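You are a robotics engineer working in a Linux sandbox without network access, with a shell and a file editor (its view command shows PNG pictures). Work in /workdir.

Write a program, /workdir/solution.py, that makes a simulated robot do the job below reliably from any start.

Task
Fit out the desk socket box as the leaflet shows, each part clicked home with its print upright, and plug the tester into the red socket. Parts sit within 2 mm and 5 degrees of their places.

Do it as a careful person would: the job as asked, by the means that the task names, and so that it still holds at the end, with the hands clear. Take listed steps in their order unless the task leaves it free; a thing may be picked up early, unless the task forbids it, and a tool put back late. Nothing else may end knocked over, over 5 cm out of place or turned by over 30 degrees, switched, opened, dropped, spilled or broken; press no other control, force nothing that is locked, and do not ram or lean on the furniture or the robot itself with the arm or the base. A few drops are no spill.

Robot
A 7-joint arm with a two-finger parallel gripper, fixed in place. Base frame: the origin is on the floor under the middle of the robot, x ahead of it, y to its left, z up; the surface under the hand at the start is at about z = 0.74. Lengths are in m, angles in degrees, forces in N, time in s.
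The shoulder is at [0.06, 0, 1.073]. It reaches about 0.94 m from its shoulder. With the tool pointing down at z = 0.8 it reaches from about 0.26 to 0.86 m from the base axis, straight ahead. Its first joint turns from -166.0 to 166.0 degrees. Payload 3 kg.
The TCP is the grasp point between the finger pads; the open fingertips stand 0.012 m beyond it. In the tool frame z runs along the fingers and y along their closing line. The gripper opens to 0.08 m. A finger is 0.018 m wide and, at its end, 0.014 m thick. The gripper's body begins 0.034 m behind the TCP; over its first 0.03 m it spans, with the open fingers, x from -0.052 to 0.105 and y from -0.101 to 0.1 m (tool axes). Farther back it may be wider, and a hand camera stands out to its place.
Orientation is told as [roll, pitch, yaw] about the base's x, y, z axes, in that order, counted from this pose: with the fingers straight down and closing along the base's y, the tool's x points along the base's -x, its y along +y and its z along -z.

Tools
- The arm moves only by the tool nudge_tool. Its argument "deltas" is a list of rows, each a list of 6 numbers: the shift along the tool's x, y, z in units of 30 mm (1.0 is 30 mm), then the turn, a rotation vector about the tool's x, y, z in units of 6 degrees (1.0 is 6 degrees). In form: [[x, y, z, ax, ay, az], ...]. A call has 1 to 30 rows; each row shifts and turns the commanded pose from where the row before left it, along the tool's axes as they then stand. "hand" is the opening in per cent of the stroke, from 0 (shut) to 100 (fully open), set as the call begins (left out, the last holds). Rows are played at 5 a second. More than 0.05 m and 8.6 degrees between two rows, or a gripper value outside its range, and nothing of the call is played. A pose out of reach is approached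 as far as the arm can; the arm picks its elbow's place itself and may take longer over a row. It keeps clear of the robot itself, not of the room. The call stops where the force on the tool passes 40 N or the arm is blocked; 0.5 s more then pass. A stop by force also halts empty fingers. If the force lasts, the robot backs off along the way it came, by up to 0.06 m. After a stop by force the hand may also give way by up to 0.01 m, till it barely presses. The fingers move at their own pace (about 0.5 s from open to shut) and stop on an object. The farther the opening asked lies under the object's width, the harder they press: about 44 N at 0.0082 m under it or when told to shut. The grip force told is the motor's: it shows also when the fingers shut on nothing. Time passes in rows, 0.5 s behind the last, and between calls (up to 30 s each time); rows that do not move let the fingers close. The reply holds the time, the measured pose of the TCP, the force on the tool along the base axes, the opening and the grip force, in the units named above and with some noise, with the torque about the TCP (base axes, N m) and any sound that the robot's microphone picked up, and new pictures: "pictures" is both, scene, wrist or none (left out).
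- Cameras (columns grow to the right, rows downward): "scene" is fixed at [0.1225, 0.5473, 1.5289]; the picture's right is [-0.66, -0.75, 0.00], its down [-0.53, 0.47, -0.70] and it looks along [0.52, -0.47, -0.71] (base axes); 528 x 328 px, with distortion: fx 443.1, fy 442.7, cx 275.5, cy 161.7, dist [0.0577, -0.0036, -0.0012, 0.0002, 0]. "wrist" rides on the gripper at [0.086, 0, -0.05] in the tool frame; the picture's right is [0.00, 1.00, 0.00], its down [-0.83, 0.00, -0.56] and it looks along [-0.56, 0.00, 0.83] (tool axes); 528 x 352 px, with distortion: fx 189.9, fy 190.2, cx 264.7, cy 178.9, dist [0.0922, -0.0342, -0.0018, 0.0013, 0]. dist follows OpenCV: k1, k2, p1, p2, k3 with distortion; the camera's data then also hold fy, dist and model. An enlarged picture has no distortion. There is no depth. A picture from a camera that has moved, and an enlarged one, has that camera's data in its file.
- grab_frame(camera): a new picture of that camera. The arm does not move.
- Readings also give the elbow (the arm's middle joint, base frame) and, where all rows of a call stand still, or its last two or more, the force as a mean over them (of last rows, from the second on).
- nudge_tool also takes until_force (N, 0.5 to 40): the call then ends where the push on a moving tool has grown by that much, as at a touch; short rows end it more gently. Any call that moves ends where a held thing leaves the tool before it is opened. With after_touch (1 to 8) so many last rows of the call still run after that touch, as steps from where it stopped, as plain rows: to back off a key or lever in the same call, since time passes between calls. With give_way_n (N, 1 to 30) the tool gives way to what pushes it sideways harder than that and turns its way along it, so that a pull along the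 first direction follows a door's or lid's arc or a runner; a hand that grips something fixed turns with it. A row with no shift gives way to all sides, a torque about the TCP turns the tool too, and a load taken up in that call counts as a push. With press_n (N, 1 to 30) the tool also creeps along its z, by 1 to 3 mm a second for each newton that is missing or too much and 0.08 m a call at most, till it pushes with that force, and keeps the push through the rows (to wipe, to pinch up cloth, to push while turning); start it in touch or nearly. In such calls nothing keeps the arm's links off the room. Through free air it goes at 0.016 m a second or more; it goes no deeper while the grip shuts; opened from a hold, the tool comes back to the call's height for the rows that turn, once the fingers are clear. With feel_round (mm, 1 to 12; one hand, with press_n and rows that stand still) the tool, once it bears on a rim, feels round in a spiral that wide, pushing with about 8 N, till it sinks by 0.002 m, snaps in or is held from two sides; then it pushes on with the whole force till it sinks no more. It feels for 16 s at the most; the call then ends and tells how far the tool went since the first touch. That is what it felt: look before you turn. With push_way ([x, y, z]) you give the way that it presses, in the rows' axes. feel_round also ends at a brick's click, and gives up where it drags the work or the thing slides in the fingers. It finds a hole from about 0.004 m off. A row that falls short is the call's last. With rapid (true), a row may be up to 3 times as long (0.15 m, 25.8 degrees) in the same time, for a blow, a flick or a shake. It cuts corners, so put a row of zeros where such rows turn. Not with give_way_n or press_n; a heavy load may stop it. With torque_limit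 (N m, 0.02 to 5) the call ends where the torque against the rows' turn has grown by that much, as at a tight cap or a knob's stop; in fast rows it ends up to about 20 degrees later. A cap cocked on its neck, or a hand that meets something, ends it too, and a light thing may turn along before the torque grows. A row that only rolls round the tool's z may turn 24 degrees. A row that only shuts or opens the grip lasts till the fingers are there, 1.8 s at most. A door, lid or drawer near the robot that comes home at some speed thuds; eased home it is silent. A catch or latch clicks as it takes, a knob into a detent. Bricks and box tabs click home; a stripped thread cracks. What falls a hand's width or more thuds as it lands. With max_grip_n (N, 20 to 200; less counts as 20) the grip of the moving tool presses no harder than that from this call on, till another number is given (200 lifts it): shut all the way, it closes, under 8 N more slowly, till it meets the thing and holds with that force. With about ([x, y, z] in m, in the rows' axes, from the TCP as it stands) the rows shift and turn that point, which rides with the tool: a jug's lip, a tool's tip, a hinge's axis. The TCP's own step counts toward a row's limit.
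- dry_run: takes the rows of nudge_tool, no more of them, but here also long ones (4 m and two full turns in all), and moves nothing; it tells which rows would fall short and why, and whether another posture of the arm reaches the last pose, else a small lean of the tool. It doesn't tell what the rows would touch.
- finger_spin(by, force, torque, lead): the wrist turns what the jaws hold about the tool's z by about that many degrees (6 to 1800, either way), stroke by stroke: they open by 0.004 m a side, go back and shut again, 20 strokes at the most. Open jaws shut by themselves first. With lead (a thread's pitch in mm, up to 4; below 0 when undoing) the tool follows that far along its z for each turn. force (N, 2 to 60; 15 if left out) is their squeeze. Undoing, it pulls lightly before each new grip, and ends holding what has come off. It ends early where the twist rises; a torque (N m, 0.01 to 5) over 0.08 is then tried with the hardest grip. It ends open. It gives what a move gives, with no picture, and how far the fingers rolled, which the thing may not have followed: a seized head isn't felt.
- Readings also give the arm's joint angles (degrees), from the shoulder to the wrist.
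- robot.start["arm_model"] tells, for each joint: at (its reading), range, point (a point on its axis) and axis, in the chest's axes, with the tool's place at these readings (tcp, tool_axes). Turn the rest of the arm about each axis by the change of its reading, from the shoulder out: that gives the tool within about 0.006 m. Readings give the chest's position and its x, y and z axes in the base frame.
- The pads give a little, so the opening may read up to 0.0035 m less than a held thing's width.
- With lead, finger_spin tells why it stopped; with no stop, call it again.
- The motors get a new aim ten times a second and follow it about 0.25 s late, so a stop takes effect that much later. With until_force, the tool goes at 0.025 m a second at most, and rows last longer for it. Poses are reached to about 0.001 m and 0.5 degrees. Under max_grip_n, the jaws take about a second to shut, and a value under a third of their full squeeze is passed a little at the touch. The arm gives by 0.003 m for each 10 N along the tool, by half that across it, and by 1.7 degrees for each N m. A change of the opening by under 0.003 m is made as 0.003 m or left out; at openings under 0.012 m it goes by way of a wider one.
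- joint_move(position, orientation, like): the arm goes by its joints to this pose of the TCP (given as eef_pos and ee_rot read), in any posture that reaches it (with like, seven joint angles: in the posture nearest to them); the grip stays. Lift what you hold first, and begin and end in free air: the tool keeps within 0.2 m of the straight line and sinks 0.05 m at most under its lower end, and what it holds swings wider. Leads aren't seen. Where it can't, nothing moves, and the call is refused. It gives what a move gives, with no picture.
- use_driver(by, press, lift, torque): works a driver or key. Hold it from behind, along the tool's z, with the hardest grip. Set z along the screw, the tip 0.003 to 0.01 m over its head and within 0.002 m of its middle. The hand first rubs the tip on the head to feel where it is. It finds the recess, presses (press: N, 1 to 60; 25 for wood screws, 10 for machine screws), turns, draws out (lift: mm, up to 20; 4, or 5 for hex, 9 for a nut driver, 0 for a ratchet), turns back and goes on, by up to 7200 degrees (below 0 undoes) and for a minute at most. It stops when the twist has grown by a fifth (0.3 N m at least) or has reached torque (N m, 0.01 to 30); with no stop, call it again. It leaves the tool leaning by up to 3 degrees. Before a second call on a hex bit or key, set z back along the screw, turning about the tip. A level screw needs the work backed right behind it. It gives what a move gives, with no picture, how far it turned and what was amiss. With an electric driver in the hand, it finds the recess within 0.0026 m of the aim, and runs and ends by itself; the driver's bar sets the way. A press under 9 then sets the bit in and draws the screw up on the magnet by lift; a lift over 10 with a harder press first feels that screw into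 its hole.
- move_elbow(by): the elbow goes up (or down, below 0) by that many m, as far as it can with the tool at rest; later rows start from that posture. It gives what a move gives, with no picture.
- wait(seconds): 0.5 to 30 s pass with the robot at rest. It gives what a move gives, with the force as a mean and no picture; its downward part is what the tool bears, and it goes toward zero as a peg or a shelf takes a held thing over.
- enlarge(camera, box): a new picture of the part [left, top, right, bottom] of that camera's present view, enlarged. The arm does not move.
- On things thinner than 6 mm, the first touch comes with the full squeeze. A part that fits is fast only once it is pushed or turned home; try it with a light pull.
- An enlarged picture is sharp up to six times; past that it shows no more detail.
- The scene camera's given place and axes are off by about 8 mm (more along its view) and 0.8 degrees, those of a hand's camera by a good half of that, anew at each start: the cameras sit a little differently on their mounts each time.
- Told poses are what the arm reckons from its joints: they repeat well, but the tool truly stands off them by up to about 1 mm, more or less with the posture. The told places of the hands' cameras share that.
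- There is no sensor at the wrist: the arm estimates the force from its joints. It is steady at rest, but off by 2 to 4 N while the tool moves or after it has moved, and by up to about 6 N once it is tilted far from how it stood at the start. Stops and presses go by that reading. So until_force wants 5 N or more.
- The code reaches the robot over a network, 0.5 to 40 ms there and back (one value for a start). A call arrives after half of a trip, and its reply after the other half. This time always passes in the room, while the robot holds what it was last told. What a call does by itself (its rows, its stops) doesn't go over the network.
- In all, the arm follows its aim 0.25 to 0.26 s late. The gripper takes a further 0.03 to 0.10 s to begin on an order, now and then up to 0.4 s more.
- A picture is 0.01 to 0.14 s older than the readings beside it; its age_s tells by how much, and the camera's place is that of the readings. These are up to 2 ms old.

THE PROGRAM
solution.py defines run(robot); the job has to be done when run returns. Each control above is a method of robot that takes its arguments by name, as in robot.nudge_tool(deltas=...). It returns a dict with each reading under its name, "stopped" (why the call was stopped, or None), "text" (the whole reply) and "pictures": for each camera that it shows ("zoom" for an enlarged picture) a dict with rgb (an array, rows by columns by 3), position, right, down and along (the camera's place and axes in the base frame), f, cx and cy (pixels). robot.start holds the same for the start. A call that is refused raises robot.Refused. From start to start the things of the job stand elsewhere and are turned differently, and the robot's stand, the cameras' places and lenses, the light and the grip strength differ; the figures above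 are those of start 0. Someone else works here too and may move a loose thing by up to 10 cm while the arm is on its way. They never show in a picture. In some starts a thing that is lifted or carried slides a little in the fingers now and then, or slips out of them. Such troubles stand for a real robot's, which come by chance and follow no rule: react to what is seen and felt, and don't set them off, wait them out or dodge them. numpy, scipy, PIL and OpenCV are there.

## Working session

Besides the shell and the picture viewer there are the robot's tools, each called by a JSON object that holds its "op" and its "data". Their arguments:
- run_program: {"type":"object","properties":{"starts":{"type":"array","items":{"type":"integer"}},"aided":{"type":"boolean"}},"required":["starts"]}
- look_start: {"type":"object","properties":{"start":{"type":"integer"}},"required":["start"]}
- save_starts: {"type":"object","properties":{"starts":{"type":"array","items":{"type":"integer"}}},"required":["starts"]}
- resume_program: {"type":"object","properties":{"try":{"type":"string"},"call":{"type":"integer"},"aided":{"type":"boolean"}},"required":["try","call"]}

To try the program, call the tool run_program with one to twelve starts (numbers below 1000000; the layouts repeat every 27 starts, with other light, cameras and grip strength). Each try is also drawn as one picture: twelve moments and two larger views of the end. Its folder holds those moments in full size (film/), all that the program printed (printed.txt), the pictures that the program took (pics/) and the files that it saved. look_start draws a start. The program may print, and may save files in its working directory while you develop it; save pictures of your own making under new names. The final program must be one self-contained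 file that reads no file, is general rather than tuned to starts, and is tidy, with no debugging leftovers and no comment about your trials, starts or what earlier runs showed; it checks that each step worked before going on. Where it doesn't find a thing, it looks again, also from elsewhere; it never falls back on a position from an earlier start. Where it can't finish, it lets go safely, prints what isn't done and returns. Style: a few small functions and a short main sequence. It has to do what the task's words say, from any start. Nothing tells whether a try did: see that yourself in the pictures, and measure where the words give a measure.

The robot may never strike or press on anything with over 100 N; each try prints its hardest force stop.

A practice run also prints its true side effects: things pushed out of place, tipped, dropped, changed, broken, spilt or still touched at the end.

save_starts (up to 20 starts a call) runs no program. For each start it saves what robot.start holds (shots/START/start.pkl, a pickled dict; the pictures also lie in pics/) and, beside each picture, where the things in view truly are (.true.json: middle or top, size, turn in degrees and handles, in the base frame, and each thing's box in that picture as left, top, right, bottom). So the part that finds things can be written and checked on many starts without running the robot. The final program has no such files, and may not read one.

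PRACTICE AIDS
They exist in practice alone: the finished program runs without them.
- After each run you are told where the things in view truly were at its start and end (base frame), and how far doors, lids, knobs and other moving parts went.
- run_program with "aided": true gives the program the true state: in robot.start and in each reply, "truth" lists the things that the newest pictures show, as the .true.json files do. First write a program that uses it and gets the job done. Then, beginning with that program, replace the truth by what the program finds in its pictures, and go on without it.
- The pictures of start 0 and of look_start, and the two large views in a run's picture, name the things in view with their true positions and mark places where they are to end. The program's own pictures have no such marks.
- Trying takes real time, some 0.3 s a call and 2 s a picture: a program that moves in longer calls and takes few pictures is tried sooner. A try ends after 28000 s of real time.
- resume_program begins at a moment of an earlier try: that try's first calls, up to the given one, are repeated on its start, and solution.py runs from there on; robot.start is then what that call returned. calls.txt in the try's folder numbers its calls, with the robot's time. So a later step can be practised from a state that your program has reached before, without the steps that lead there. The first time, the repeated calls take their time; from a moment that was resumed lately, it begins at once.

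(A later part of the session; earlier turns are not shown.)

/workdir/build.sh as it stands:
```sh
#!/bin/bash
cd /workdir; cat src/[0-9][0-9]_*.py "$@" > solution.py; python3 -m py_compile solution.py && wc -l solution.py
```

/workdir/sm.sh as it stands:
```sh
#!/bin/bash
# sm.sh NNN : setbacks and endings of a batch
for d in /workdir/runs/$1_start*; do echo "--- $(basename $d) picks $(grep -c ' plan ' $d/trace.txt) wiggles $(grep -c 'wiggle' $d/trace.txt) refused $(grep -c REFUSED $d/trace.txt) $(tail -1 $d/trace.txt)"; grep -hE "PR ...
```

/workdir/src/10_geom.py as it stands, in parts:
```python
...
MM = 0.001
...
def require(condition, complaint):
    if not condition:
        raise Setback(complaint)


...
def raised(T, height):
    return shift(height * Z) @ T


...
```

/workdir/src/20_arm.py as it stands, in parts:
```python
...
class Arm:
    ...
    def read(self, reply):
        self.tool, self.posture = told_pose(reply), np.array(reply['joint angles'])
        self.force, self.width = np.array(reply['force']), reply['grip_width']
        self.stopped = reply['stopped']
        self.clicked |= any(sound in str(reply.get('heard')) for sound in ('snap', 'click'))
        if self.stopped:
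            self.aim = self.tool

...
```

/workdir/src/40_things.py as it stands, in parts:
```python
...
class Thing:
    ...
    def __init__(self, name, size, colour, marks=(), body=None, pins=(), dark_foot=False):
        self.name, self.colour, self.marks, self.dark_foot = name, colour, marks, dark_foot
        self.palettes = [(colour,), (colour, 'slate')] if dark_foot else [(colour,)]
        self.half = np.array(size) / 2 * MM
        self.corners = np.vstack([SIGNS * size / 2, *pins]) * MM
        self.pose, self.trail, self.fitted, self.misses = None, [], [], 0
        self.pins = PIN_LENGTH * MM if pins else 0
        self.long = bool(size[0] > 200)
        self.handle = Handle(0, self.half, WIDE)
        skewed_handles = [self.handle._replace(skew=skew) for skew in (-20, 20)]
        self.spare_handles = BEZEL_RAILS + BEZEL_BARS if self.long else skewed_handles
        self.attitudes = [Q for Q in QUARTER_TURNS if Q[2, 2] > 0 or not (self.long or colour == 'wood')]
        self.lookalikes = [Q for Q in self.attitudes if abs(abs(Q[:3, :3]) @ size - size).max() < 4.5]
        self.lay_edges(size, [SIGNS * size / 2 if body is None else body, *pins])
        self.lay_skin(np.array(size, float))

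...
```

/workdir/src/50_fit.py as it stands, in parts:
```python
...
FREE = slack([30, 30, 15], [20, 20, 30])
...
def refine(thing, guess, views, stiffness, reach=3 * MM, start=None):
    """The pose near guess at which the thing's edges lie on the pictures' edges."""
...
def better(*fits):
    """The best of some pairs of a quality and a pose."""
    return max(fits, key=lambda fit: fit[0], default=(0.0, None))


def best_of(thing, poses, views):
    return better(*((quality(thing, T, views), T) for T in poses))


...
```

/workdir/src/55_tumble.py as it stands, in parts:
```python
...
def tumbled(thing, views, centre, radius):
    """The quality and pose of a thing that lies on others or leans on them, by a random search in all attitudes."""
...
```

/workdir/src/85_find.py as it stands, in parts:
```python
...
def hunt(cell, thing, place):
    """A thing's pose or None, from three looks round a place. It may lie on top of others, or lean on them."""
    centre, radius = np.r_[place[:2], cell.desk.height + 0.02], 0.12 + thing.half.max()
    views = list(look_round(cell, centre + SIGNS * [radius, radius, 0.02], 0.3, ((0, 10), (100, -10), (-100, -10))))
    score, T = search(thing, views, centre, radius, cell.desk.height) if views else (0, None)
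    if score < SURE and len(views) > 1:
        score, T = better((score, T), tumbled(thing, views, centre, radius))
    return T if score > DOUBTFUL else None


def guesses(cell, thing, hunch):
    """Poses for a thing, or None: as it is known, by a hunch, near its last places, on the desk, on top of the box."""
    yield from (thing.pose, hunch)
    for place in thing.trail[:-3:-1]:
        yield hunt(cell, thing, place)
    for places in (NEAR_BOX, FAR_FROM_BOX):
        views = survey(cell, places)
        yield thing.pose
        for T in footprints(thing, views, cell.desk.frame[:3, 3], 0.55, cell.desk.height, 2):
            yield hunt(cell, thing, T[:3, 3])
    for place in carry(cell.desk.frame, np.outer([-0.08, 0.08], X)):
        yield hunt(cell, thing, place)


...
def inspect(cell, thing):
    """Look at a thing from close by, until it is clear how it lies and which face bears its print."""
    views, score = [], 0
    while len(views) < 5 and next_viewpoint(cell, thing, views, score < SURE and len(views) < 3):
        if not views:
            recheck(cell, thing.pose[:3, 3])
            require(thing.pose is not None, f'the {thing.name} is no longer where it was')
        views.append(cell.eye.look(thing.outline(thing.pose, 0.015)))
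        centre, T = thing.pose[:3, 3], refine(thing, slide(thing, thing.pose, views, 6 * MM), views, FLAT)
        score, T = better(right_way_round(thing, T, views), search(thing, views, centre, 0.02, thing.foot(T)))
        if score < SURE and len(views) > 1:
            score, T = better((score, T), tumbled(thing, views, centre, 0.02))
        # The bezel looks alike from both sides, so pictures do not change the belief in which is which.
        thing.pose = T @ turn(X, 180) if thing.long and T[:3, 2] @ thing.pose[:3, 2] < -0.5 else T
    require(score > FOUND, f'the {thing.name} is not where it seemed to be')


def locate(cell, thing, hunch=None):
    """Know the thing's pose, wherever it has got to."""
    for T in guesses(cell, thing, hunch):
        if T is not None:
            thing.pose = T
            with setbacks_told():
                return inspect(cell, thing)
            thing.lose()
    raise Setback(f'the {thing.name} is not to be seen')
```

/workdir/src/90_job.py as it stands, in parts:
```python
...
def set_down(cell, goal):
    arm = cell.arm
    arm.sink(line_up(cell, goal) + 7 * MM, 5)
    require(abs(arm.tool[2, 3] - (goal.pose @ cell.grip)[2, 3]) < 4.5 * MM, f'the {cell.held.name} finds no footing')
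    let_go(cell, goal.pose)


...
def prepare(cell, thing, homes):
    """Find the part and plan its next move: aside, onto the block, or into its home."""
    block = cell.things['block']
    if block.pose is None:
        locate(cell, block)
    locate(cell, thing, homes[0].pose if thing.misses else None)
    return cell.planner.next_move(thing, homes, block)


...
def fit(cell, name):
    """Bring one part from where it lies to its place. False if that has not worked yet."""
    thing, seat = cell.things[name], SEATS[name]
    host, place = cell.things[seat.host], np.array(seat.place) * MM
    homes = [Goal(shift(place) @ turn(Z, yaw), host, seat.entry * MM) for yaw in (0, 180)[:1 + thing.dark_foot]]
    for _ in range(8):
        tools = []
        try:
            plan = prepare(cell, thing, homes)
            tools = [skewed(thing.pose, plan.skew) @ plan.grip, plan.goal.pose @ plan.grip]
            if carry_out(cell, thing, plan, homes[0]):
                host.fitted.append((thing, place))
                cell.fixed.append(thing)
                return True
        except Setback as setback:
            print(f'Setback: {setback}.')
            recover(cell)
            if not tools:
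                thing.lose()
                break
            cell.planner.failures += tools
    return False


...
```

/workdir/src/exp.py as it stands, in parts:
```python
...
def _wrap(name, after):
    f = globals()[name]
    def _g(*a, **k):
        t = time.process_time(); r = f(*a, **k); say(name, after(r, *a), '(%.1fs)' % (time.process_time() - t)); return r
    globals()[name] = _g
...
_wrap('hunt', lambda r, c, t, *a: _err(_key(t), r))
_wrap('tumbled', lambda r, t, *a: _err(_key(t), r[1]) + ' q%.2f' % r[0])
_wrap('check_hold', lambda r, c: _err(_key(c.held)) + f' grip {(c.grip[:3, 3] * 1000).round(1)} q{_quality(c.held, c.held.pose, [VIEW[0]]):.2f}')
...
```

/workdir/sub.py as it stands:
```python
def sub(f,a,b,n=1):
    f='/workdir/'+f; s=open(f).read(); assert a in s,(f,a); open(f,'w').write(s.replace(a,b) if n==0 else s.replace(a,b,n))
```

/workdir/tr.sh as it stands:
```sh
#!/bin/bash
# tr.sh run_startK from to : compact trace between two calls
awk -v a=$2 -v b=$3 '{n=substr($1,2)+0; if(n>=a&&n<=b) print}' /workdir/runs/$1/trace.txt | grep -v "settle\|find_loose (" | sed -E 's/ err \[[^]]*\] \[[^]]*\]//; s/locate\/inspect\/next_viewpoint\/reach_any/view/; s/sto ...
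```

```bash
cd /workdir; grep -E "PRINT|inspect |plan |hunt |tumbled " runs/031_start85/trace.txt | grep -v " pic " | cut -c1-130; ./build.sh src/exp.py
```

```text
[783] inspect bezel: d[-1.9 -0.4 0.1] tilt 180.0/180 yaw -45.2/-45.0 z 0.786 q0.80 (0.8s)
[783] plan bezel cost 2.1 grip [0. 0. -10.5] span 58 skew 0 tilts -0 0 goal [0.161 0.571 0.745] (4.0s)
[812] inspect bezel: d[-1.5 -0.6 -0.9] tilt 180.0/180 yaw -90.3/-90.0 z 0.746 q0.90 (0.7s)
[812] plan bezel cost 4.3 grip [0. 15. -13.5] span 60 skew 0 tilts 45 -45 goal [0.161 0.571 0.768] (1.6s)
[840] inspect bezel: d[-1.6 0.5 -1.5] tilt 90.0/90 yaw -90.0/-90.0 z 0.769 q0.90 (0.5s)
[840] plan bezel cost 3.3 grip [0. 15. 12.] span 60 skew 0 tilts 60 -30 goal [0.161 0.571 0.745] (2.1s)
[868] inspect bezel: d[-1.1 -0. -0.8] tilt 0.0/0 yaw -90.4/-90.0 z 0.746 q0.85 (0.6s)
[868] plan bezel cost 1.4 grip [0. 0. 10.5] span 58 skew 0 tilts 0 0 goal [0.437 0.574 0.786] (0.6s)
[905] inspect tester: d[-2.5 0.3 -0.8] tilt 90.1/90 yaw -175.1/-175.0 z 0.757 q0.77 (1.2s)
[905] plan tester cost 4.4 grip [0. 15.5 0.] span 38 skew 0 tilts -30 60 goal [0.593 0.289 0.783] (1.2s)
[934] PRINT Setback: the tester finds no footing.
[947] inspect tester: d[-1.4 0.5 -0.2] tilt 90.1/90 yaw -175.1/-175.0 z 0.757 q0.77 (0.9s)
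[947] plan tester cost 5.9 grip [0. 15.5 0.] span 38 skew 0 tilts -30 60 goal [0.593 0.291 0.784] (1.2s)
[981] inspect tester: d[-1.6 0.7 -0.4] tilt 0.2/0 yaw 135.4/136.0 z 0.774 q0.75 (1.0s)
[981] plan tester cost 0.0 grip [0. 0. 13.5] span 34 skew 0 tilts -0 -0 goal [0.438 0.572 0.811] (0.8s)
[1011] PRINT All parts are home, and the tester is plugged in.
1875 solution.py
```

{"op": "run_program", "data": {"starts": [82,98,89,90,91,92,93,94,97,99,108,111], "aided": true}}

```text
start 82: the program ran to its end; ended at 738 s after 553 calls; force stops 1, the hardest at 42 N; side effects: none; picture: runs/032_start82/film.png
truly, at the start (base frame, m): white socket module middle [0.796, 0.47, 0.761], turned -17.0 degrees; red socket module middle [0.584, 0.38, 0.761], turned 132.0 degrees; switch module middle [0.7, 0.362, 0.751], turned -131.0 degrees; charger module middle [0.5, 0.25, 0.751], turned 5.0 degrees; data module middle [0.421, -0.01, 0.761], turned 105.0 degrees; yellow network jack middle [0.468, -0.106, 0.747], turned 41.0 degrees; blue network jack middle [0.607, -0.123, 0.747], turned 143.0 degrees; socket box bezel middle [0.823, 0.219, 0.746], turned 87.0 degrees; socket tester middle [0.695, -0.106, 0.757], turned 130.0 degrees
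truly, at the end (base frame, m): white socket module middle [0.665, 0.198, 0.773], turned 90.0 degrees; red socket module middle [0.665, 0.145, 0.773], turned -90.0 degrees; switch module middle [0.665, 0.24, 0.774], turned -90.0 degrees; charger module middle [0.665, 0.103, 0.773], turned -90.0 degrees; data module middle [0.665, 0.062, 0.773], turned -90.0 degrees; yellow network jack middle [0.668, 0.073, 0.791], turned -90.0 degrees; blue network jack middle [0.668, 0.05, 0.791], turned -90.0 degrees; socket box bezel middle [0.665, 0.145, 0.786], turned -90.0 degrees; socket tester middle [0.665, 0.145, 0.803], turned -90.0 degrees; leaflet middle [0.998, 0.222, 0.873], turned -88.0 degrees

start 98: the program ran to its end; ended at 983 s after 731 calls; force stops 0; side effects: none; picture: runs/032_start98/film.png
truly, at the start (base frame, m): white socket module middle [0.275, 0.54, 0.761], turned -128.0 degrees; red socket module middle [0.335, 0.497, 0.761], turned 60.0 degrees; switch module middle [0.575, 0.603, 0.751], turned 73.0 degrees; charger module middle [0.215, 0.673, 0.751], turned 130.0 degrees; data module middle [0.712, 0.446, 0.761], turned 108.0 degrees; yellow network jack middle [0.35, 0.368, 0.747], turned 0.0 degrees; blue network jack middle [0.441, 0.47, 0.747], turned -29.0 degrees; socket box bezel middle [0.403, 0.767, 0.746], turned 153.0 degrees; socket tester middle [0.631, 0.384, 0.757], turned -69.0 degrees
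truly, at the end (base frame, m): white socket module middle [0.436, 0.575, 0.773], turned -45.0 degrees; red socket module middle [0.474, 0.537, 0.773], turned 135.0 degrees; switch module middle [0.407, 0.605, 0.774], turned -45.0 degrees; charger module middle [0.503, 0.508, 0.773], turned -45.0 degrees; data module middle [0.533, 0.478, 0.773], turned -45.0 degrees; yellow network jack middle [0.527, 0.488, 0.791], turned -45.0 degrees; blue network jack middle [0.543, 0.472, 0.791], turned -45.0 degrees; socket box bezel middle [0.474, 0.537, 0.786], turned -45.0 degrees; socket tester middle [0.474, 0.538, 0.803], turned -45.0 degrees; leaflet middle [0.68, 0.802, 0.873], turned -43.0 degrees

start 89: the program ran to its end; ended at 686 s after 517 calls; force stops 0; side effects: none; picture: runs/032_start89/film.png
truly, at the start (base frame, m): white socket module middle [0.501, 0.273, 0.761], turned -152.0 degrees; red socket module middle [0.596, 0.438, 0.761], turned 168.0 degrees; switch module middle [0.628, 0.284, 0.751], turned 26.0 degrees; charger module middle [0.734, 0.176, 0.751], turned -12.0 degrees; data module middle [0.635, -0.116, 0.761], turned -125.0 degrees; yellow network jack middle [0.478, -0.098, 0.747], turned 36.0 degrees; blue network jack middle [0.826, 0.183, 0.747], turned 144.0 degrees; socket box bezel middle [0.479, 0.095, 0.746], turned 147.0 degrees; socket tester middle [0.742, -0.15, 0.757], turned 154.0 degrees
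truly, at the end (base frame, m): white socket module middle [0.665, 0.148, 0.773], turned -90.0 degrees; red socket module middle [0.665, 0.095, 0.773], turned 90.0 degrees; switch module middle [0.665, 0.19, 0.774], turned -90.0 degrees; charger module middle [0.665, 0.053, 0.773], turned -90.0 degrees; data module middle [0.665, 0.011, 0.773], turned -90.0 degrees; yellow network jack middle [0.668, 0.023, 0.791], turned -90.0 degrees; blue network jack middle [0.668, 0.0, 0.791], turned -90.0 degrees; socket box bezel middle [0.665, 0.095, 0.786], turned -90.0 degrees; socket tester middle [0.665, 0.095, 0.803], turned -90.0 degrees; leaflet middle [0.991, 0.165, 0.873], turned -94.0 degrees

start 90: the program ran to its end; ended at 753 s after 554 calls; force stops 0; side effects: none; picture: runs/032_start90/film.png
truly, at the start (base frame, m): white socket module middle [0.185, 0.559, 0.761], turned 153.0 degrees; red socket module middle [0.027, 0.551, 0.761], turned -163.0 degrees; switch module middle [0.021, 0.795, 0.751], turned 81.0 degrees; charger module middle [0.039, 0.469, 0.751], turned -100.0 degrees; data module middle [0.264, 0.658, 0.761], turned 134.0 degrees; yellow network jack middle [0.173, 0.449, 0.747], turned -12.0 degrees; blue network jack middle [0.306, 0.444, 0.747], turned -120.0 degrees; socket box bezel middle [-0.15, 0.679, 0.746], turned -98.0 degrees; socket tester middle [0.27, 0.844, 0.764], turned 50.0 degrees
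truly, at the end (base frame, m): white socket module middle [0.002, 0.665, 0.773], turned 180.0 degrees; red socket module middle [0.055, 0.665, 0.773], turned 0.0 degrees; switch module middle [-0.04, 0.665, 0.774], turned 0.0 degrees; charger module middle [0.097, 0.665, 0.773], turned 0.0 degrees; data module middle [0.139, 0.665, 0.773], turned 0.0 degrees; yellow network jack middle [0.127, 0.668, 0.791], turned 0.0 degrees; blue network jack middle [0.15, 0.668, 0.791], turned 0.0 degrees; socket box bezel middle [0.055, 0.665, 0.786], turned 0.0 degrees; socket tester middle [0.055, 0.665, 0.803], turned 0.0 degrees; leaflet middle [0.021, 1.004, 0.873], turned 0.0 degrees

start 91: the program ran to its end; ended at 663 s after 488 calls; force stops 0; side effects: none; picture: runs/032_start91/film.png
truly, at the start (base frame, m): white socket module middle [0.287, 0.846, 0.761], turned 112.0 degrees; red socket module middle [0.39, 0.37, 0.761], turned -145.0 degrees; switch module middle [0.516, 0.342, 0.751], turned -1.0 degrees; charger module middle [0.252, 0.539, 0.751], turned 31.0 degrees; data module middle [0.602, 0.573, 0.761], turned 50.0 degrees; yellow network jack middle [0.486, 0.228, 0.747], turned -73.0 degrees; blue network jack middle [0.645, 0.362, 0.747], turned -94.0 degrees; socket box bezel middle [0.415, 0.699, 0.746], turned -42.0 degrees; socket tester middle [0.585, 0.176, 0.757], turned 52.0 degrees
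truly, at the end (base frame, m): white socket module middle [0.472, 0.54, 0.773], turned -45.0 degrees; red socket module middle [0.509, 0.502, 0.773], turned 135.0 degrees; switch module middle [0.442, 0.569, 0.774], turned -45.0 degrees; charger module middle [0.539, 0.472, 0.773], turned -45.0 degrees; data module middle [0.568, 0.443, 0.773], turned -45.0 degrees; yellow network jack middle [0.562, 0.453, 0.791], turned -45.0 degrees; blue network jack middle [0.578, 0.437, 0.791], turned -45.0 degrees; socket box bezel middle [0.509, 0.502, 0.786], turned -45.0 degrees; socket tester middle [0.509, 0.502, 0.803], turned -45.0 degrees; leaflet middle [0.597, 0.821, 0.873], turned -43.0 degrees

start 92: the program ran to its end; ended at 888 s after 656 calls; force stops 1, the hardest at 40 N; side effects: none; picture: runs/032_start92/film.png
truly, at the start (base frame, m): white socket module middle [0.097, 0.712, 0.761], turned 103.0 degrees; red socket module middle [0.269, 0.486, 0.761], turned -49.0 degrees; switch module middle [0.535, 0.695, 0.751], turned 148.0 degrees; charger module middle [0.272, 0.606, 0.751], turned 86.0 degrees; data module middle [0.393, 0.498, 0.761], turned 113.0 degrees; yellow network jack middle [0.433, 0.685, 0.747], turned -119.0 degrees; blue network jack middle [0.327, 0.541, 0.747], turned 161.0 degrees; socket box bezel middle [0.307, 0.81, 0.746], turned -33.0 degrees; socket tester middle [0.535, 0.532, 0.757], turned 120.0 degrees
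truly, at the end (base frame, m): white socket module middle [0.33, 0.681, 0.773], turned 135.0 degrees; red socket module middle [0.368, 0.643, 0.773], turned 135.0 degrees; switch module middle [0.301, 0.711, 0.774], turned -45.0 degrees; charger module middle [0.397, 0.614, 0.773], turned -45.0 degrees; data module middle [0.427, 0.584, 0.773], turned -45.0 degrees; yellow network jack middle [0.421, 0.594, 0.791], turned -45.0 degrees; blue network jack middle [0.437, 0.579, 0.791], turned -45.0 degrees; socket box bezel middle [0.368, 0.643, 0.786], turned -45.0 degrees; socket tester middle [0.368, 0.644, 0.803], turned -45.0 degrees; leaflet middle [0.513, 0.951, 0.873], turned -50.0 degrees

start 93: the program ran to its end; ended at 711 s after 524 calls; force stops 0; side effects: none; picture: runs/032_start93/film.png
truly, at the start (base frame, m): white socket module middle [0.57, 0.011, 0.761], turned 44.0 degrees; red socket module middle [0.56, 0.32, 0.761], turned 96.0 degrees; switch module middle [0.79, 0.159, 0.751], turned 154.0 degrees; charger module middle [0.586, 0.441, 0.751], turned -69.0 degrees; data module middle [0.538, 0.194, 0.761], turned 22.0 degrees; yellow network jack middle [0.797, 0.063, 0.747], turned 91.0 degrees; blue network jack middle [0.471, 0.002, 0.747], turned -79.0 degrees; socket box bezel middle [0.753, 0.36, 0.746], turned -66.0 degrees; socket tester middle [0.671, -0.18, 0.757], turned 43.0 degrees
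truly, at the end (base frame, m): white socket module middle [0.665, 0.148, 0.773], turned 90.0 degrees; red socket module middle [0.665, 0.095, 0.773], turned 90.0 degrees; switch module middle [0.665, 0.19, 0.774], turned -90.0 degrees; charger module middle [0.665, 0.053, 0.773], turned -90.0 degrees; data module middle [0.665, 0.011, 0.773], turned -90.0 degrees; yellow network jack middle [0.668, 0.023, 0.791], turned -90.0 degrees; blue network jack middle [0.668, 0.0, 0.791], turned -90.0 degrees; socket box bezel middle [0.665, 0.095, 0.786], turned -90.0 degrees; socket tester middle [0.665, 0.095, 0.803], turned -90.0 degrees; leaflet middle [0.974, 0.17, 0.873], turned -93.0 degrees

start 94: the program ran to its end; ended at 703 s after 517 calls; force stops 0; side effects: none; picture: runs/032_start94/film.png
truly, at the start (base frame, m): white socket module middle [0.587, 0.132, 0.761], turned 153.0 degrees; red socket module middle [0.585, 0.276, 0.761], turned 23.0 degrees; switch module middle [0.703, 0.256, 0.751], turned -178.0 degrees; charger module middle [0.35, 0.207, 0.751], turned -85.0 degrees; data module middle [0.521, -0.144, 0.761], turned 95.0 degrees; yellow network jack middle [0.729, -0.059, 0.747], turned -65.0 degrees; blue network jack middle [0.565, 0.065, 0.747], turned 42.0 degrees; socket box bezel middle [0.818, 0.169, 0.746], turned 107.0 degrees; socket tester middle [0.647, -0.164, 0.757], turned -15.0 degrees
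truly, at the end (base frame, m): white socket module middle [0.665, 0.148, 0.773], turned 90.0 degrees; red socket module middle [0.665, 0.095, 0.773], turned -90.0 degrees; switch module middle [0.665, 0.19, 0.774], turned -90.0 degrees; charger module middle [0.665, 0.053, 0.773], turned -90.0 degrees; data module middle [0.665, 0.011, 0.773], turned -90.0 degrees; yellow network jack middle [0.668, 0.023, 0.791], turned -90.0 degrees; blue network jack middle [0.668, 0.0, 0.791], turned -90.0 degrees; socket box bezel middle [0.665, 0.095, 0.786], turned -90.0 degrees; socket tester middle [0.665, 0.095, 0.803], turned -90.0 degrees; leaflet middle [1.002, 0.14, 0.873], turned -89.0 degrees

start 97: the program ran to its end; ended at 646 s after 466 calls; force stops 0; side effects: none; picture: runs/032_start97/film.png
truly, at the start (base frame, m): white socket module middle [0.521, 0.346, 0.761], turned -136.0 degrees; red socket module middle [0.503, 0.013, 0.761], turned -102.0 degrees; switch module middle [0.688, 0.223, 0.751], turned 61.0 degrees; charger module middle [0.586, 0.26, 0.751], turned -119.0 degrees; data module middle [0.756, -0.049, 0.761], turned 57.0 degrees; yellow network jack middle [0.636, -0.224, 0.747], turned 138.0 degrees; blue network jack middle [0.612, -0.006, 0.747], turned -31.0 degrees; socket box bezel middle [0.801, 0.225, 0.746], turned 106.0 degrees; socket tester middle [0.472, -0.308, 0.757], turned -13.0 degrees
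truly, at the end (base frame, m): white socket module middle [0.665, 0.048, 0.773], turned -90.0 degrees; red socket module middle [0.665, -0.005, 0.773], turned 90.0 degrees; switch module middle [0.665, 0.09, 0.774], turned -90.0 degrees; charger module middle [0.665, -0.047, 0.773], turned -90.0 degrees; data module middle [0.665, -0.088, 0.773], turned -90.0 degrees; yellow network jack middle [0.668, -0.077, 0.791], turned -90.0 degrees; blue network jack middle [0.668, -0.1, 0.791], turned -90.0 degrees; socket box bezel middle [0.665, -0.005, 0.786], turned -90.0 degrees; socket tester middle [0.665, -0.005, 0.803], turned -90.0 degrees; leaflet middle [0.978, 0.114, 0.873], turned -91.0 degrees

start 99: the program ran to its end; ended at 689 s after 494 calls; force stops 0; side effects: none; picture: runs/032_start99/film.png
truly, at the start (base frame, m): white socket module middle [0.153, 0.482, 0.761], turned 169.0 degrees; red socket module middle [0.274, 0.767, 0.761], turned -8.0 degrees; switch module middle [0.282, 0.619, 0.751], turned -71.0 degrees; charger module middle [0.462, 0.427, 0.751], turned -61.0 degrees; data module middle [0.357, 0.377, 0.761], turned 113.0 degrees; yellow network jack middle [0.505, 0.28, 0.747], turned -169.0 degrees; blue network jack middle [0.635, 0.123, 0.747], turned 146.0 degrees; socket box bezel middle [0.502, 0.626, 0.746], turned -23.0 degrees; socket tester middle [0.744, 0.328, 0.757], turned -112.0 degrees
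truly, at the end (base frame, m): white socket module middle [0.472, 0.54, 0.773], turned -45.0 degrees; red socket module middle [0.509, 0.502, 0.773], turned 135.0 degrees; switch module middle [0.442, 0.569, 0.774], turned -45.0 degrees; charger module middle [0.539, 0.472, 0.773], turned -45.0 degrees; data module middle [0.568, 0.443, 0.773], turned -45.0 degrees; yellow network jack middle [0.562, 0.453, 0.791], turned -45.0 degrees; blue network jack middle [0.578, 0.437, 0.791], turned -45.0 degrees; socket box bezel middle [0.509, 0.502, 0.786], turned -45.0 degrees; socket tester middle [0.509, 0.502, 0.803], turned -45.0 degrees; leaflet middle [0.625, 0.823, 0.873], turned -40.0 degrees

start 108: the program ran to its end; ended at 712 s after 546 calls; force stops 0; side effects: none; picture: runs/032_start108/film.png
truly, at the start (base frame, m): white socket module middle [0.642, 0.388, 0.761], turned 168.0 degrees; red socket module middle [0.472, 0.25, 0.761], turned 83.0 degrees; switch module middle [0.74, 0.266, 0.751], turned 31.0 degrees; charger module middle [0.578, 0.148, 0.751], turned 102.0 degrees; data module middle [0.836, 0.106, 0.761], turned -99.0 degrees; yellow network jack middle [0.548, -0.067, 0.747], turned 144.0 degrees; blue network jack middle [0.488, 0.111, 0.747], turned -164.0 degrees; socket box bezel middle [0.844, 0.3, 0.746], turned 92.0 degrees; socket tester middle [0.731, -0.123, 0.757], turned -131.0 degrees
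truly, at the end (base frame, m): white socket module middle [0.665, 0.198, 0.773], turned 90.0 degrees; red socket module middle [0.665, 0.145, 0.773], turned 90.0 degrees; switch module middle [0.665, 0.24, 0.774], turned -90.0 degrees; charger module middle [0.665, 0.103, 0.773], turned -90.0 degrees; data module middle [0.665, 0.061, 0.773], turned -90.0 degrees; yellow network jack middle [0.668, 0.073, 0.791], turned -90.0 degrees; blue network jack middle [0.668, 0.05, 0.791], turned -90.0 degrees; socket box bezel middle [0.665, 0.145, 0.786], turned -90.0 degrees; socket tester middle [0.665, 0.145, 0.803], turned -90.0 degrees; leaflet middle [0.994, 0.194, 0.873], turned -89.0 degrees

start 111: the program ran to its end; ended at 1358 s after 647 calls; force stops 0; side effects: none; picture: runs/032_start111/film.png
truly, at the start (base frame, m): white socket module middle [0.463, 0.441, 0.761], turned 51.0 degrees; red socket module middle [0.368, 0.62, 0.761], turned 113.0 degrees; switch module middle [0.4, 0.498, 0.751], turned 177.0 degrees; charger module middle [0.656, 0.546, 0.751], turned -34.0 degrees; data module middle [0.632, 0.307, 0.761], turned 70.0 degrees; yellow network jack middle [0.667, 0.629, 0.747], turned 68.0 degrees; blue network jack middle [0.721, 0.321, 0.747], turned 24.0 degrees; socket box bezel middle [0.501, 0.723, 0.746], turned 144.0 degrees; socket tester middle [0.505, 0.372, 0.757], turned -105.0 degrees
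truly, at the end (base frame, m): white socket module middle [0.542, 0.54, 0.774], turned 135.0 degrees; red socket module middle [0.58, 0.502, 0.773], turned -45.0 degrees; switch module middle [0.513, 0.569, 0.774], turned -45.0 degrees; charger module middle [0.609, 0.472, 0.773], turned -45.0 degrees; data module middle [0.639, 0.443, 0.773], turned -45.0 degrees; yellow network jack middle [0.667, 0.629, 0.747], turned 68.0 degrees; blue network jack middle [0.721, 0.321, 0.747], turned 24.0 degrees; socket box bezel middle [0.501, 0.723, 0.746], turned 144.0 degrees; socket tester middle [0.505, 0.372, 0.757], turned -105.0 degrees; leaflet middle [0.708, 0.792, 0.873], turned -43.0 degrees
```

```bash
cd /workdir; ./sm.sh 032 16; ./tr.sh 032_start111 40 130 150 | grep -v "travel/swing\|pic \|view/reach"
```

```text
--- 032_start108 picks 18 wiggles 3 refused 0 [546] real 822 cpu 82
[342] blue is not where it was. [546] All parts are home, and tester is plugged in. 
--- 032_start111 picks 13 wiggles 2 refused 0 [647] real 1496 cpu 457
[42] red has slipped out of fingers. [61] red is not where it seemed to be. [96] red is not where it seemed to be. [113] red is not where it seemed to be. [113] red is not to be seen. [185] fingers met something on way to charger. [206] held thing left tool [229] fingers missed charger. [277] held thing left tool [303] held thing left tool [453] red is not where it seemed to be. [484] red is not where it seemed to be. [497] red is not where it seemed to be. [497] red is not to be seen. [515] red is not where it seemed to be. [532] red is not where it seemed to be. 
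--- 032_start82 picks 18 wiggles 2 refused 1 [552] real 871 cpu 82
[552] All parts are home, and tester is plugged in. 
--- 032_start89 picks 17 wiggles 3 refused 1 [516] real 802 cpu 76
[32] red did not come up with hand. [516] All parts are home, and tester is plugged in. 
--- 032_start90 picks 18 wiggles 2 refused 15 [539] real 870 cpu 83
[48] red did not click. [404] bezel is not where it was. [539] All parts are home, and tester is plugged in. 
--- 032_start91 picks 16 wiggles 2 refused 0 [488] real 781 cpu 72
[488] All parts are home, and tester is plugged in. 
--- 032_start92 picks 21 wiggles 4 refused 0 [656] real 993 cpu 99
[462] bezel is not where it was. [571] tester finds no footing. [656] All parts are home, and tester is plugged in. 
--- 032_start93 picks 17 wiggles 3 refused 0 [524] real 831 cpu 72
[185] held thing left tool [352] blue is not where it was. [524] All parts are home, and tester is plugged in. 
--- 032_start94 picks 17 wiggles 1 refused 0 [517] real 792 cpu 75
[34] held thing left tool [517] All parts are home, and tester is plugged in. 
--- 032_start97 picks 15 wiggles 1 refused 0 [466] real 769 cpu 68
[466] All parts are home, and tester is plugged in. 
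--- 032_start98 picks 25 wiggles 2 refused 0 [731] real 1056 cpu 115
[90] held thing left tool [395] blue did not come up with hand. [544] held thing left tool [600] held thing left tool [731] All parts are home, and tester is plugged in. 
--- 032_start99 picks 16 wiggles 5 refused 0 [494] real 834 cpu 73
[494] All parts are home, and tester is plugged in. 
[40] line_up/sink/follow t82 [581.3 502.7 821.3] F [0.2 -0.2 -1.9] w44.6/30 the force on the tool changed by as much a
[41] line_up/feel_way_in/wiggle/follow t86 [580.3 501.8 817.3] F [-0.9 0.5 -0.3] w0.0/20 the held thing left the tool; the command
[42] line_up/feel_way_in/follow t87 [580.4 501.8 817.4] F [-1. 0.7 -0.4] w0.0/21 
[42] PRINT Setback: the red socket has slipped out of the fingers.
[43] recover/grip/follow t88 [580.3 501.8 817.3] F [-1. 0.6 -0.4] w0.0/22 
[44] recover/let_go/follow t88 [580.3 501.8 817.4] F [-1.2 0.5 -0.3] w0.0/21 
[45] recover/let_go/grip/follow t89 [580.4 501.8 817.4] F [-0.8 0.6 -0.4] w9.9/0 
[46] recover/let_go/follow t91 [580. 501.2 857.1] F [0.3 1. -0.8] w9.9/0 
[47] locate/guesses/hunt/look_round/reach_any/reach/swing t96 [588.1 509.3 987.7] F [0.5 2.2 -1.4] w9.9/0 
[49] locate/guesses/hunt/look_round/reach_any/reach/swing t99 [634.2 461. 978.4] F [0.2 1. -1.2] w9.9/0 
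[51] locate/guesses/hunt/look_round/reach_any/reach/swing t105 [542.7 557. 978.8] F [0.6 -0.1 -2.1] w9.9/0 
[52] tumbled red: d[0.6 0.8 21.4] tilt 171.7/0 yaw 44.3/-45.0 z 0.774 q0.53
[52] hunt red: d[0.6 0.8 21.4] tilt 171.7/0 yaw 44.3/-45.0 z 0.774
[57] tumbled red: d[3.7 -0.4 19.9] tilt 157.4/0 yaw 44.5/-45.0 z 0.774 q0.47
[59] tumbled red: d[-0.4 -1.1 23.6] tilt 174.8/0 yaw 134.3/-45.0 z 0.774 q0.44
[61] tumbled red: d[0.8 -2.2 22.2] tilt 174.3/0 yaw -45.6/-45.0 z 0.774 q0.42
[61] PRINT Setback: the red socket is not where it seemed to be.
[62] locate/guesses/hunt/look_round/reach_any/reach/swing t141 [373.2 630.5 988.3] F [0.7 1.9 -2.4] w9.9/0 
[64] locate/guesses/hunt/look_round/reach_any/reach/swing t144 [432.6 600.1 978.7] F [0.3 0. -1.8] w9.9/0 
[66] locate/guesses/hunt/look_round/reach_any/reach/swing t150 [314.8 659.8 978.4] F [-0.2 0.1 -1.7] w9.9/0 
[67] tumbled red: d[-69. 54.4 26.6] tilt 143.5/0 yaw 50.1/-45.0 z 0.774 q0.45
[67] hunt red:None
[73] find_loose red:None
[73] hunt red:None
[73] hunt red:None
[81] find_loose red:None
[81] hunt red:None
[81] hunt red:None
[82] locate/guesses/hunt/look_round/reach_any/reach/swing t180 [531.6 567.3 987.7] F [0.8 1.3 -2.2] w9.9/0 
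[84] locate/guesses/hunt/look_round/reach_any/reach/swing t184 [582.3 524.4 978.] F [-0.6 1.9 -2.5] w9.9/0 
[86] locate/guesses/hunt/look_round/reach_any/reach/swing t190 [481.3 609.4 978.3] F [-0.8 1.1 -1.8] w9.9/0 
[87] tumbled red: d[0.1 2.7 23.8] tilt 165.6/0 yaw -44.5/-45.0 z 0.774 q0.51
[87] hunt red: d[0.1 2.7 23.8] tilt 165.6/0 yaw -44.5/-45.0 z 0.774
[92] tumbled red: d[2.9 -0.1 10.9] tilt 144.9/0 yaw 41.3/-45.0 z 0.774 q0.52
[94] tumbled red: d[3.5 -4.4 23.6] tilt 152.3/0 yaw 43.1/-45.0 z 0.774 q0.43
[96] tumbled red: d[5.4 -4.1 21.] tilt 156.1/0 yaw 132.7/-45.0 z 0.774 q0.43
[96] PRINT Setback: the red socket is not where it seemed to be.
[97] locate/guesses/hunt/look_round/reach_any/reach/swing t232 [646. 451.9 987.8] F [0. 1.7 0.1] w9.9/0 
[99] locate/guesses/hunt/look_round/reach_any/reach/swing t236 [686.4 398.8 978.2] F [0.6 0.9 -0.3] w9.9/0 
[101] locate/guesses/hunt/look_round/reach_any/reach/swing t242 [607. 504.5 978.] F [0.8 2. -1.3] w9.9/0 
[102] tumbled red: d[-2.4 4.2 18.7] tilt 167.1/0 yaw 42.4/-45.0 z 0.774 q0.56
[102] hunt red: d[-2.4 4.2 18.7] tilt 167.1/0 yaw 42.4/-45.0 z 0.774
[107] tumbled red: d[-8.3 -3.1 28.7] tilt 154.4/0 yaw 43.7/-45.0 z 0.774 q0.49
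[109] tumbled red: d[4.2 0.4 22.7] tilt 161.2/0 yaw -134.5/-45.0 z 0.774 q0.43
[111] tumbled red: d[1.7 0.8 21.1] tilt 169.8/0 yaw -135.7/-45.0 z 0.774 q0.41
[113] tumbled red: d[0.1 -2.5 18.7] tilt 167.0/0 yaw 136.1/-45.0 z 0.774 q0.40
[113] PRINT Setback: the red socket is not where it seemed to be.
[113] PRINT Setback: the red socket is not to be seen.
[114] recover/let_go/follow t288 [534.8 530.8 922.2] F [0. 0. -1.4] w9.9/0 
[115] recover/let_go/grip/follow t288 [534.7 531.6 922.1] F [-0.7 0.1 -1.7] w20.0/0 
[116] recover/let_go/follow t290 [535.5 531.2 962.2] F [-1.3 0. -1.2] w20.0/0 
[116] ==== fit white
[119] inspect white: d[0.7 -0.3 -0.6] tilt 0.1/0 yaw 50.6/51.0 z 0.761 q0.95
[119] plan white socket cost 0.7 grip [0. 0. 22.5] span 45 skew 0 tilts -0 0 goal [0.544 0.539 0.772]
[121] measure box:[580.9 501.4 759.7] q0.66 moved [-0.4 0. 0.2]
[122] take/grip/follow t302 [544.2 539.1 835.] F [-0.3 0.9 -1.] w63.4/0 
[124] measure white: d[1.1 -0.6 -0.8] tilt 0.0/0 yaw 50.8/51.0 z 0.761 q0.84 moved [0.5 -0.3 -0.2]
[126] take/sink/follow t308 [464.8 440.2 782.1] F [-1.6 1.1 0.3] w63.4/0 
[127] take/grip/follow t309 [464.8 440.2 782.4] F [-1.6 0.9 0.1] w44.6/31 
[128] take/sink/follow t311 [464.4 440.5 812.3] F [0.9 0.6 -2.9] w44.6/30 
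[129] line_up/travel/straight/follow t312 [464. 440.4 858.1] F [-1.4 3.8 -2.3] w44.6/31 
```

```bash
cd /workdir && export OMP_NUM_THREADS=1 OPENBLAS_NUM_THREADS=1 && python3 - <<'E'
from sub import sub
sub('src/40_things.py','self.pose, self.trail, self.fitted, self.misses = None, [], [], 0','self.pose, self.trail, self.way_in, self.fitted, self.misses = None, [], [], [], 0')
s=open('src/55_tumble.py').read().rstrip('\n')+'''


def astray(thing, views, centre, radius):
    """The quality and pose of a thing that does not rest on the desk: it may also have sunk into its own seat."""
    sunk = best_of(thing, [refine(thing, T, views, FREE, 4 * MM) for T in thing.way_in], views)
    return better(sunk, tumbled(thing, views, centre, radius))


'''
open('src/55_tumble.py','w').write(s)
sub('src/85_find.py','tumbled(thing, views, centre, radius))','astray(thing, views, centre, radius))')
sub('src/85_find.py','tumbled(thing, views, centre, 0.02))','astray(thing, views, centre, 0.02))')
sub('src/85_find.py','''def guesses(cell, thing, hunch):
    """Poses for a thing, or None: as it is known, by a hunch, near its last places, on the desk, on top of the box."""
    yield from (thing.pose, hunch)
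    for place in thing.trail[:-3:-1]:
        yield hunt(cell, thing, place)
''','''def guesses(cell, thing):
    """Poses for a thing, or None: as it is known, near its last places, in its seat, on the desk, on top of the box."""
    yield thing.pose
    for place in thing.trail[:-3:-1]:
        yield hunt(cell, thing, place)
    yield from thing.way_in[:1] if thing.trail else ()
''')
sub('src/85_find.py','def locate(cell, thing, hunch=None):','def locate(cell, thing):')
sub('src/85_find.py','guesses(cell, thing, hunch):','guesses(cell, thing):')
sub('src/90_job.py','locate(cell, thing, homes[0].pose if thing.misses else None)','locate(cell, thing)')
sub('src/90_job.py','''    for _ in range(8):
        tools = []''','''    thing.way_in = [raised(homes[0].pose, height) for height in np.arange(0, seat.entry, 4) * MM]
    for _ in range(8):
        tools = []''')
sub('src/90_job.py','''    require(abs(arm.tool[2, 3] - (goal.pose @ cell.grip)[2, 3]) < 4.5 * MM, f'the {cell.held.name} finds no footing')
''','''    short = abs(arm.tool[2, 3] - (goal.pose @ cell.grip)[2, 3])
    require(short < 4.5 * MM + goal.entry / 3, f'the {cell.held.name} finds no footing')
''')
sub('src/exp.py',"_wrap('tumbled',","_wrap('astray',")
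E
./tr.sh 032_start90 30 75 150 | grep -v "travel/swing\|pic \|view/reach\|REFUSED"; grep REFUSED runs/032_start90/trace.txt | cut -c1-200 | head -8; ./tr.sh 032_start92 560 572 150 | grep -v "travel/swing\|pic "; ./tr.sh 031_start85 926 935 150 | grep -v "travel/swing\|pic "
```

```text
[30] take/sink/follow t66 [27.3 551.1 812.7] F [-1.6 1. -1.6] w44.5/43 
[31] line_up/travel/straight/follow t68 [28. 550.8 857.6] F [-0.5 1. 0.] w44.5/43 
[33] line_up/travel/straight/follow t73 [55.4 664.7 835.] F [-0.5 -0.3 -1.] w44.5/43 
[34] check_hold red: d[0.6 -0.6 -0.3] tilt 0.4/1 yaw 179.8/0.0 z 0.813 grip [0.2 -2.5 22.3] q0.84
[39] line_up/sink/follow t78 [55.4 666.9 821.] F [-0.5 0.3 -0.7] w44.5/43 the force on the tool changed by as much a
[40] line_up/feel_way_in/wiggle/follow t84 [55.7 666.6 816.6] F [-3.3 -1.2 -1.2] w44.5/43 
[41] line_up/feel_way_in/follow t85 [55.7 666.6 816.6] F [-3.3 -1.2 -0.9] w44.5/43 
[42] push_home/sink/follow t90 [55.7 665.5 794.] F [-4.1 -4.3 3.5] w44.8/42 the force on the tool changed by as much 
[43] push_home/follow t91 [55.7 665.5 793.9] F [-3.6 -3.8 2.9] w44.8/43 
[44] push_home/sink/follow t94 [55.7 665.5 792.6] F [-1.3 -4.9 7.7] w44.8/43 the force on the tool changed by as much 
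[45] push_home/follow t95 [55.7 665.5 792.6] F [-3.2 -6. 8.2] w44.8/43 
[46] push_home/let_go/follow t96 [55.7 665.5 792.6] F [-3.1 -5.9 8.3] w44.8/43 
[47] push_home/let_go/grip/follow t97 [55.8 665.5 792.6] F [-0.6 0.8 2.8] w54.7/0 
[48] push_home/let_go/follow t98 [55.9 666.3 831.] F [-1.9 0.7 0.9] w54.7/0 
[48] PRINT Setback: the red socket did not click.
[49] recover/let_go/follow t99 [55.9 667.3 830.1] F [-2.1 1.4 1.8] w54.7/0 
[50] recover/let_go/grip/follow t100 [56. 667.2 830.2] F [-2.1 1.4 1.9] w64.6/0 
[51] recover/let_go/follow t101 [56.5 666.8 870.2] F [-1. 0.1 -0.4] w64.6/0 
[54] inspect red: d[0.4 -0.8 -0.8] tilt 0.1/0 yaw 179.8/0.0 z 0.774 q0.87
[54] plan red socket cost 0.8 grip [0. 0. 24.] span 45 skew 0 tilts -0 -0 goal [0.055 0.664 0.773]
[56] measure box:[55.4 664.6 759.8] q0.85 moved [-0.1 0.2 0.]
[57] take/grip/follow t110 [55.9 664. 836.5] F [-0.5 1.2 0.8] w64.6/0 
[59] measure red: d[0.6 0. -0.5] tilt 0.2/0 yaw 180.0/0.0 z 0.774 q0.94 moved [0.1 0.8 0.3]
[61] take/sink/follow t114 [55.5 665.3 797.5] F [-0.9 0.2 1.5] w64.6/0 
[62] take/grip/follow t116 [55.5 665.3 797.6] F [-0.9 0.2 1.6] w44.5/43 
[63] take/sink/follow t118 [55.5 664.5 827.4] F [0. 0. 0.8] w44.5/43 
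[64] line_up/travel/straight/follow t119 [55.4 664.7 860.1] F [-2.3 -0.3 -1.5] w44.5/43 
[66] line_up/travel/straight/follow t120 [55.2 664.7 836.6] F [-0.7 1.6 0.7] w44.5/43 
[67] check_hold red: d[0.7 -0.4 0.1] tilt 0.7/0 yaw -180.0/0.0 z 0.813 grip [0.5 0.1 23.5] q0.85
[72] line_up/sink/follow t126 [55.1 664.6 818.4] F [-0.3 1.3 1.3] w44.5/43 
[73] push_home/sink/follow t132 [55.2 665. 796.2] F [0.3 -0.8 2.] w44.5/43 snap the force on the tool changed by as much 
[74] push_home/let_go/follow t132 [55.2 665. 796.2] F [0.2 -0.5 1.9] w44.5/44 
[75] push_home/let_go/grip/follow t133 [54.3 664.7 796.4] F [0.6 -0.1 1.2] w54.4/0 
[412] REFUSED joint_move [42. -3. 61. 137. 7. 38. -7.] [-0.064 0.496 0.978] {'position': array([-0.096, 0.489, 0.978]), 'orientation': array([1.125, -7.284, 54.163]), 'like': array([20.426, -21.44 , 8
[413] REFUSED joint_move [32. -12. 74. 136. 15. 41. 16.] [-0.082 0.495 0.997] {'position': array([-0.096, 0.489, 0.978]), 'orientation': array([1.125, -7.284, 54.163]), 'like': array([20.426, -21.44 ,
[413] REFUSED joint_move [32. -12. 74. 136. 15. 41. 16.] [-0.082 0.495 0.997] {'position': array([-0.09 , 0.492, 0.993]), 'orientation': array([1.643, -7.526, 66.957]), 'like': array([26.363, -16.62 ,
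[413] REFUSED joint_move [32. -12. 74. 136. 15. 41. 16.] [-0.082 0.495 0.997] {'position': array([-0.128, 0.481, 0.979]), 'orientation': array([-0. , -10. , 4.053]), 'like': array([16.387, -41.205, 91
[413] REFUSED joint_move [32. -12. 74. 136. 15. 41. 16.] [-0.082 0.495 0.997] {'position': array([-0.104, 0.491, 1.013]), 'orientation': array([1.069, -7.836, 41.582]), 'like': array([24.344, -26.502,
[413] REFUSED joint_move [32. -12. 74. 136. 15. 41. 16.] [-0.082 0.495 0.997] {'position': array([-0.092, 0.494, 1.011]), 'orientation': array([1.409, -7.547, 60.516]), 'like': array([28.322, -19.151,
[413] REFUSED joint_move [32. -12. 74. 136. 15. 41. 16.] [-0.082 0.495 0.997] {'position': array([-0.128, 0.481, 0.979]), 'orientation': array([-0. , -10. , 4.053]), 'like': array([16.387, -41.205, 91
[413] REFUSED joint_move [32. -12. 74. 136. 15. 41. 16.] [-0.082 0.495 0.997] {'position': array([-0.104, 0.491, 1.013]), 'orientation': array([1.069, -7.836, 41.582]), 'like': array([24.344, -26.502,
[563] set_down/line_up/travel/straight/follow t767 [534. 372.6 818.] F [2.3 -0.2 -0.3] w37.6/44 
[564] check_hold tester: d[-1.5 0.7 0.1] tilt 0.8/0 yaw -45.0/-45.0 z 0.805 grip [1.2 16.4 3.5] q0.65
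[570] set_down/line_up/sink/follow t772 [534.7 372.7 799.3] F [2.3 1.4 -0.2] w37.4/44 
[571] set_down/sink/follow t774 [534.7 372.7 792.9] F [3. -1.2 -1.2] w37.4/43 the force on the tool changed by as much a
[571] PRINT Setback: the tester finds no footing.
[572] recover/grip/follow t774 [534.7 372.7 792.9] F [3. -1. -1.3] w37.4/44 
[926] set_down/line_up/travel/straight/follow t1279 [583.1 280.1 814.9] F [-0.4 -1.3 2.1] w38.1/36 
[927] check_hold tester: d[-0.2 0.8 0.9] tilt 0.5/0 yaw 134.8/135.0 z 0.804 grip [-0.8 14.3 0.6] q0.66
[933] set_down/line_up/sink/follow t1284 [584. 280.6 797.7] F [-0.2 -1.2 1.] w38.1/36 
[934] set_down/sink/follow t1286 [584. 280.6 796.2] F [0.4 1. 0.6] w38.1/36 the force on the tool changed by as much a
[934] PRINT Setback: the tester finds no footing.
[935] recover/grip/follow t1286 [584. 280.6 796.2] F [0.7 1.3 0.4] w38.1/36 
```

```bash
cd /workdir && grep -n "way_in\|astray" src/[0-9]*.py src/exp.py | cut -c1-150 && ./build.sh src/exp.py && awk 'length>120{print FILENAME": "FNR": "length}' src/[0-9]*.py
```

```text
src/40_things.py:68:        self.pose, self.trail, self.way_in, self.fitted, self.misses = None, [], [], [], 0
src/55_tumble.py:54:def astray(thing, views, centre, radius):
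src/55_tumble.py:56:    sunk = best_of(thing, [refine(thing, T, views, FREE, 4 * MM) for T in thing.way_in], views)
src/85_find.py:105:        score, T = better((score, T), astray(thing, views, centre, radius))
src/85_find.py:114:    yield from thing.way_in[:1] if thing.trail else ()
src/85_find.py:171:            score, T = better((score, T), astray(thing, views, centre, 0.02))
src/90_job.py:111:def feel_way_in(arm, rim):
src/90_job.py:130:        inside = not goal.entry or arm.sink(8.5 * MM, 6) or feel_way_in(arm, over(goal, cell.grip, 0))
src/90_job.py:216:    thing.way_in = [raised(homes[0].pose, height) for height in np.arange(0, seat.entry, 4) * MM]
src/exp.py:62:_wrap('astray', lambda r, t, *a: _err(_key(t), r[1]) + ' q%.2f' % r[0])
1884 solution.py
src/50_fit.py: 70: 122
src/50_fit.py: 182: 127
src/50_fit.py: 231: 126
src/50_fit.py: 259: 122
src/50_fit.py: 266: 123
src/50_fit.py: 279: 126
src/70_plan.py: 102: 121
src/70_plan.py: 135: 123
src/90_job.py: 59: 122
```

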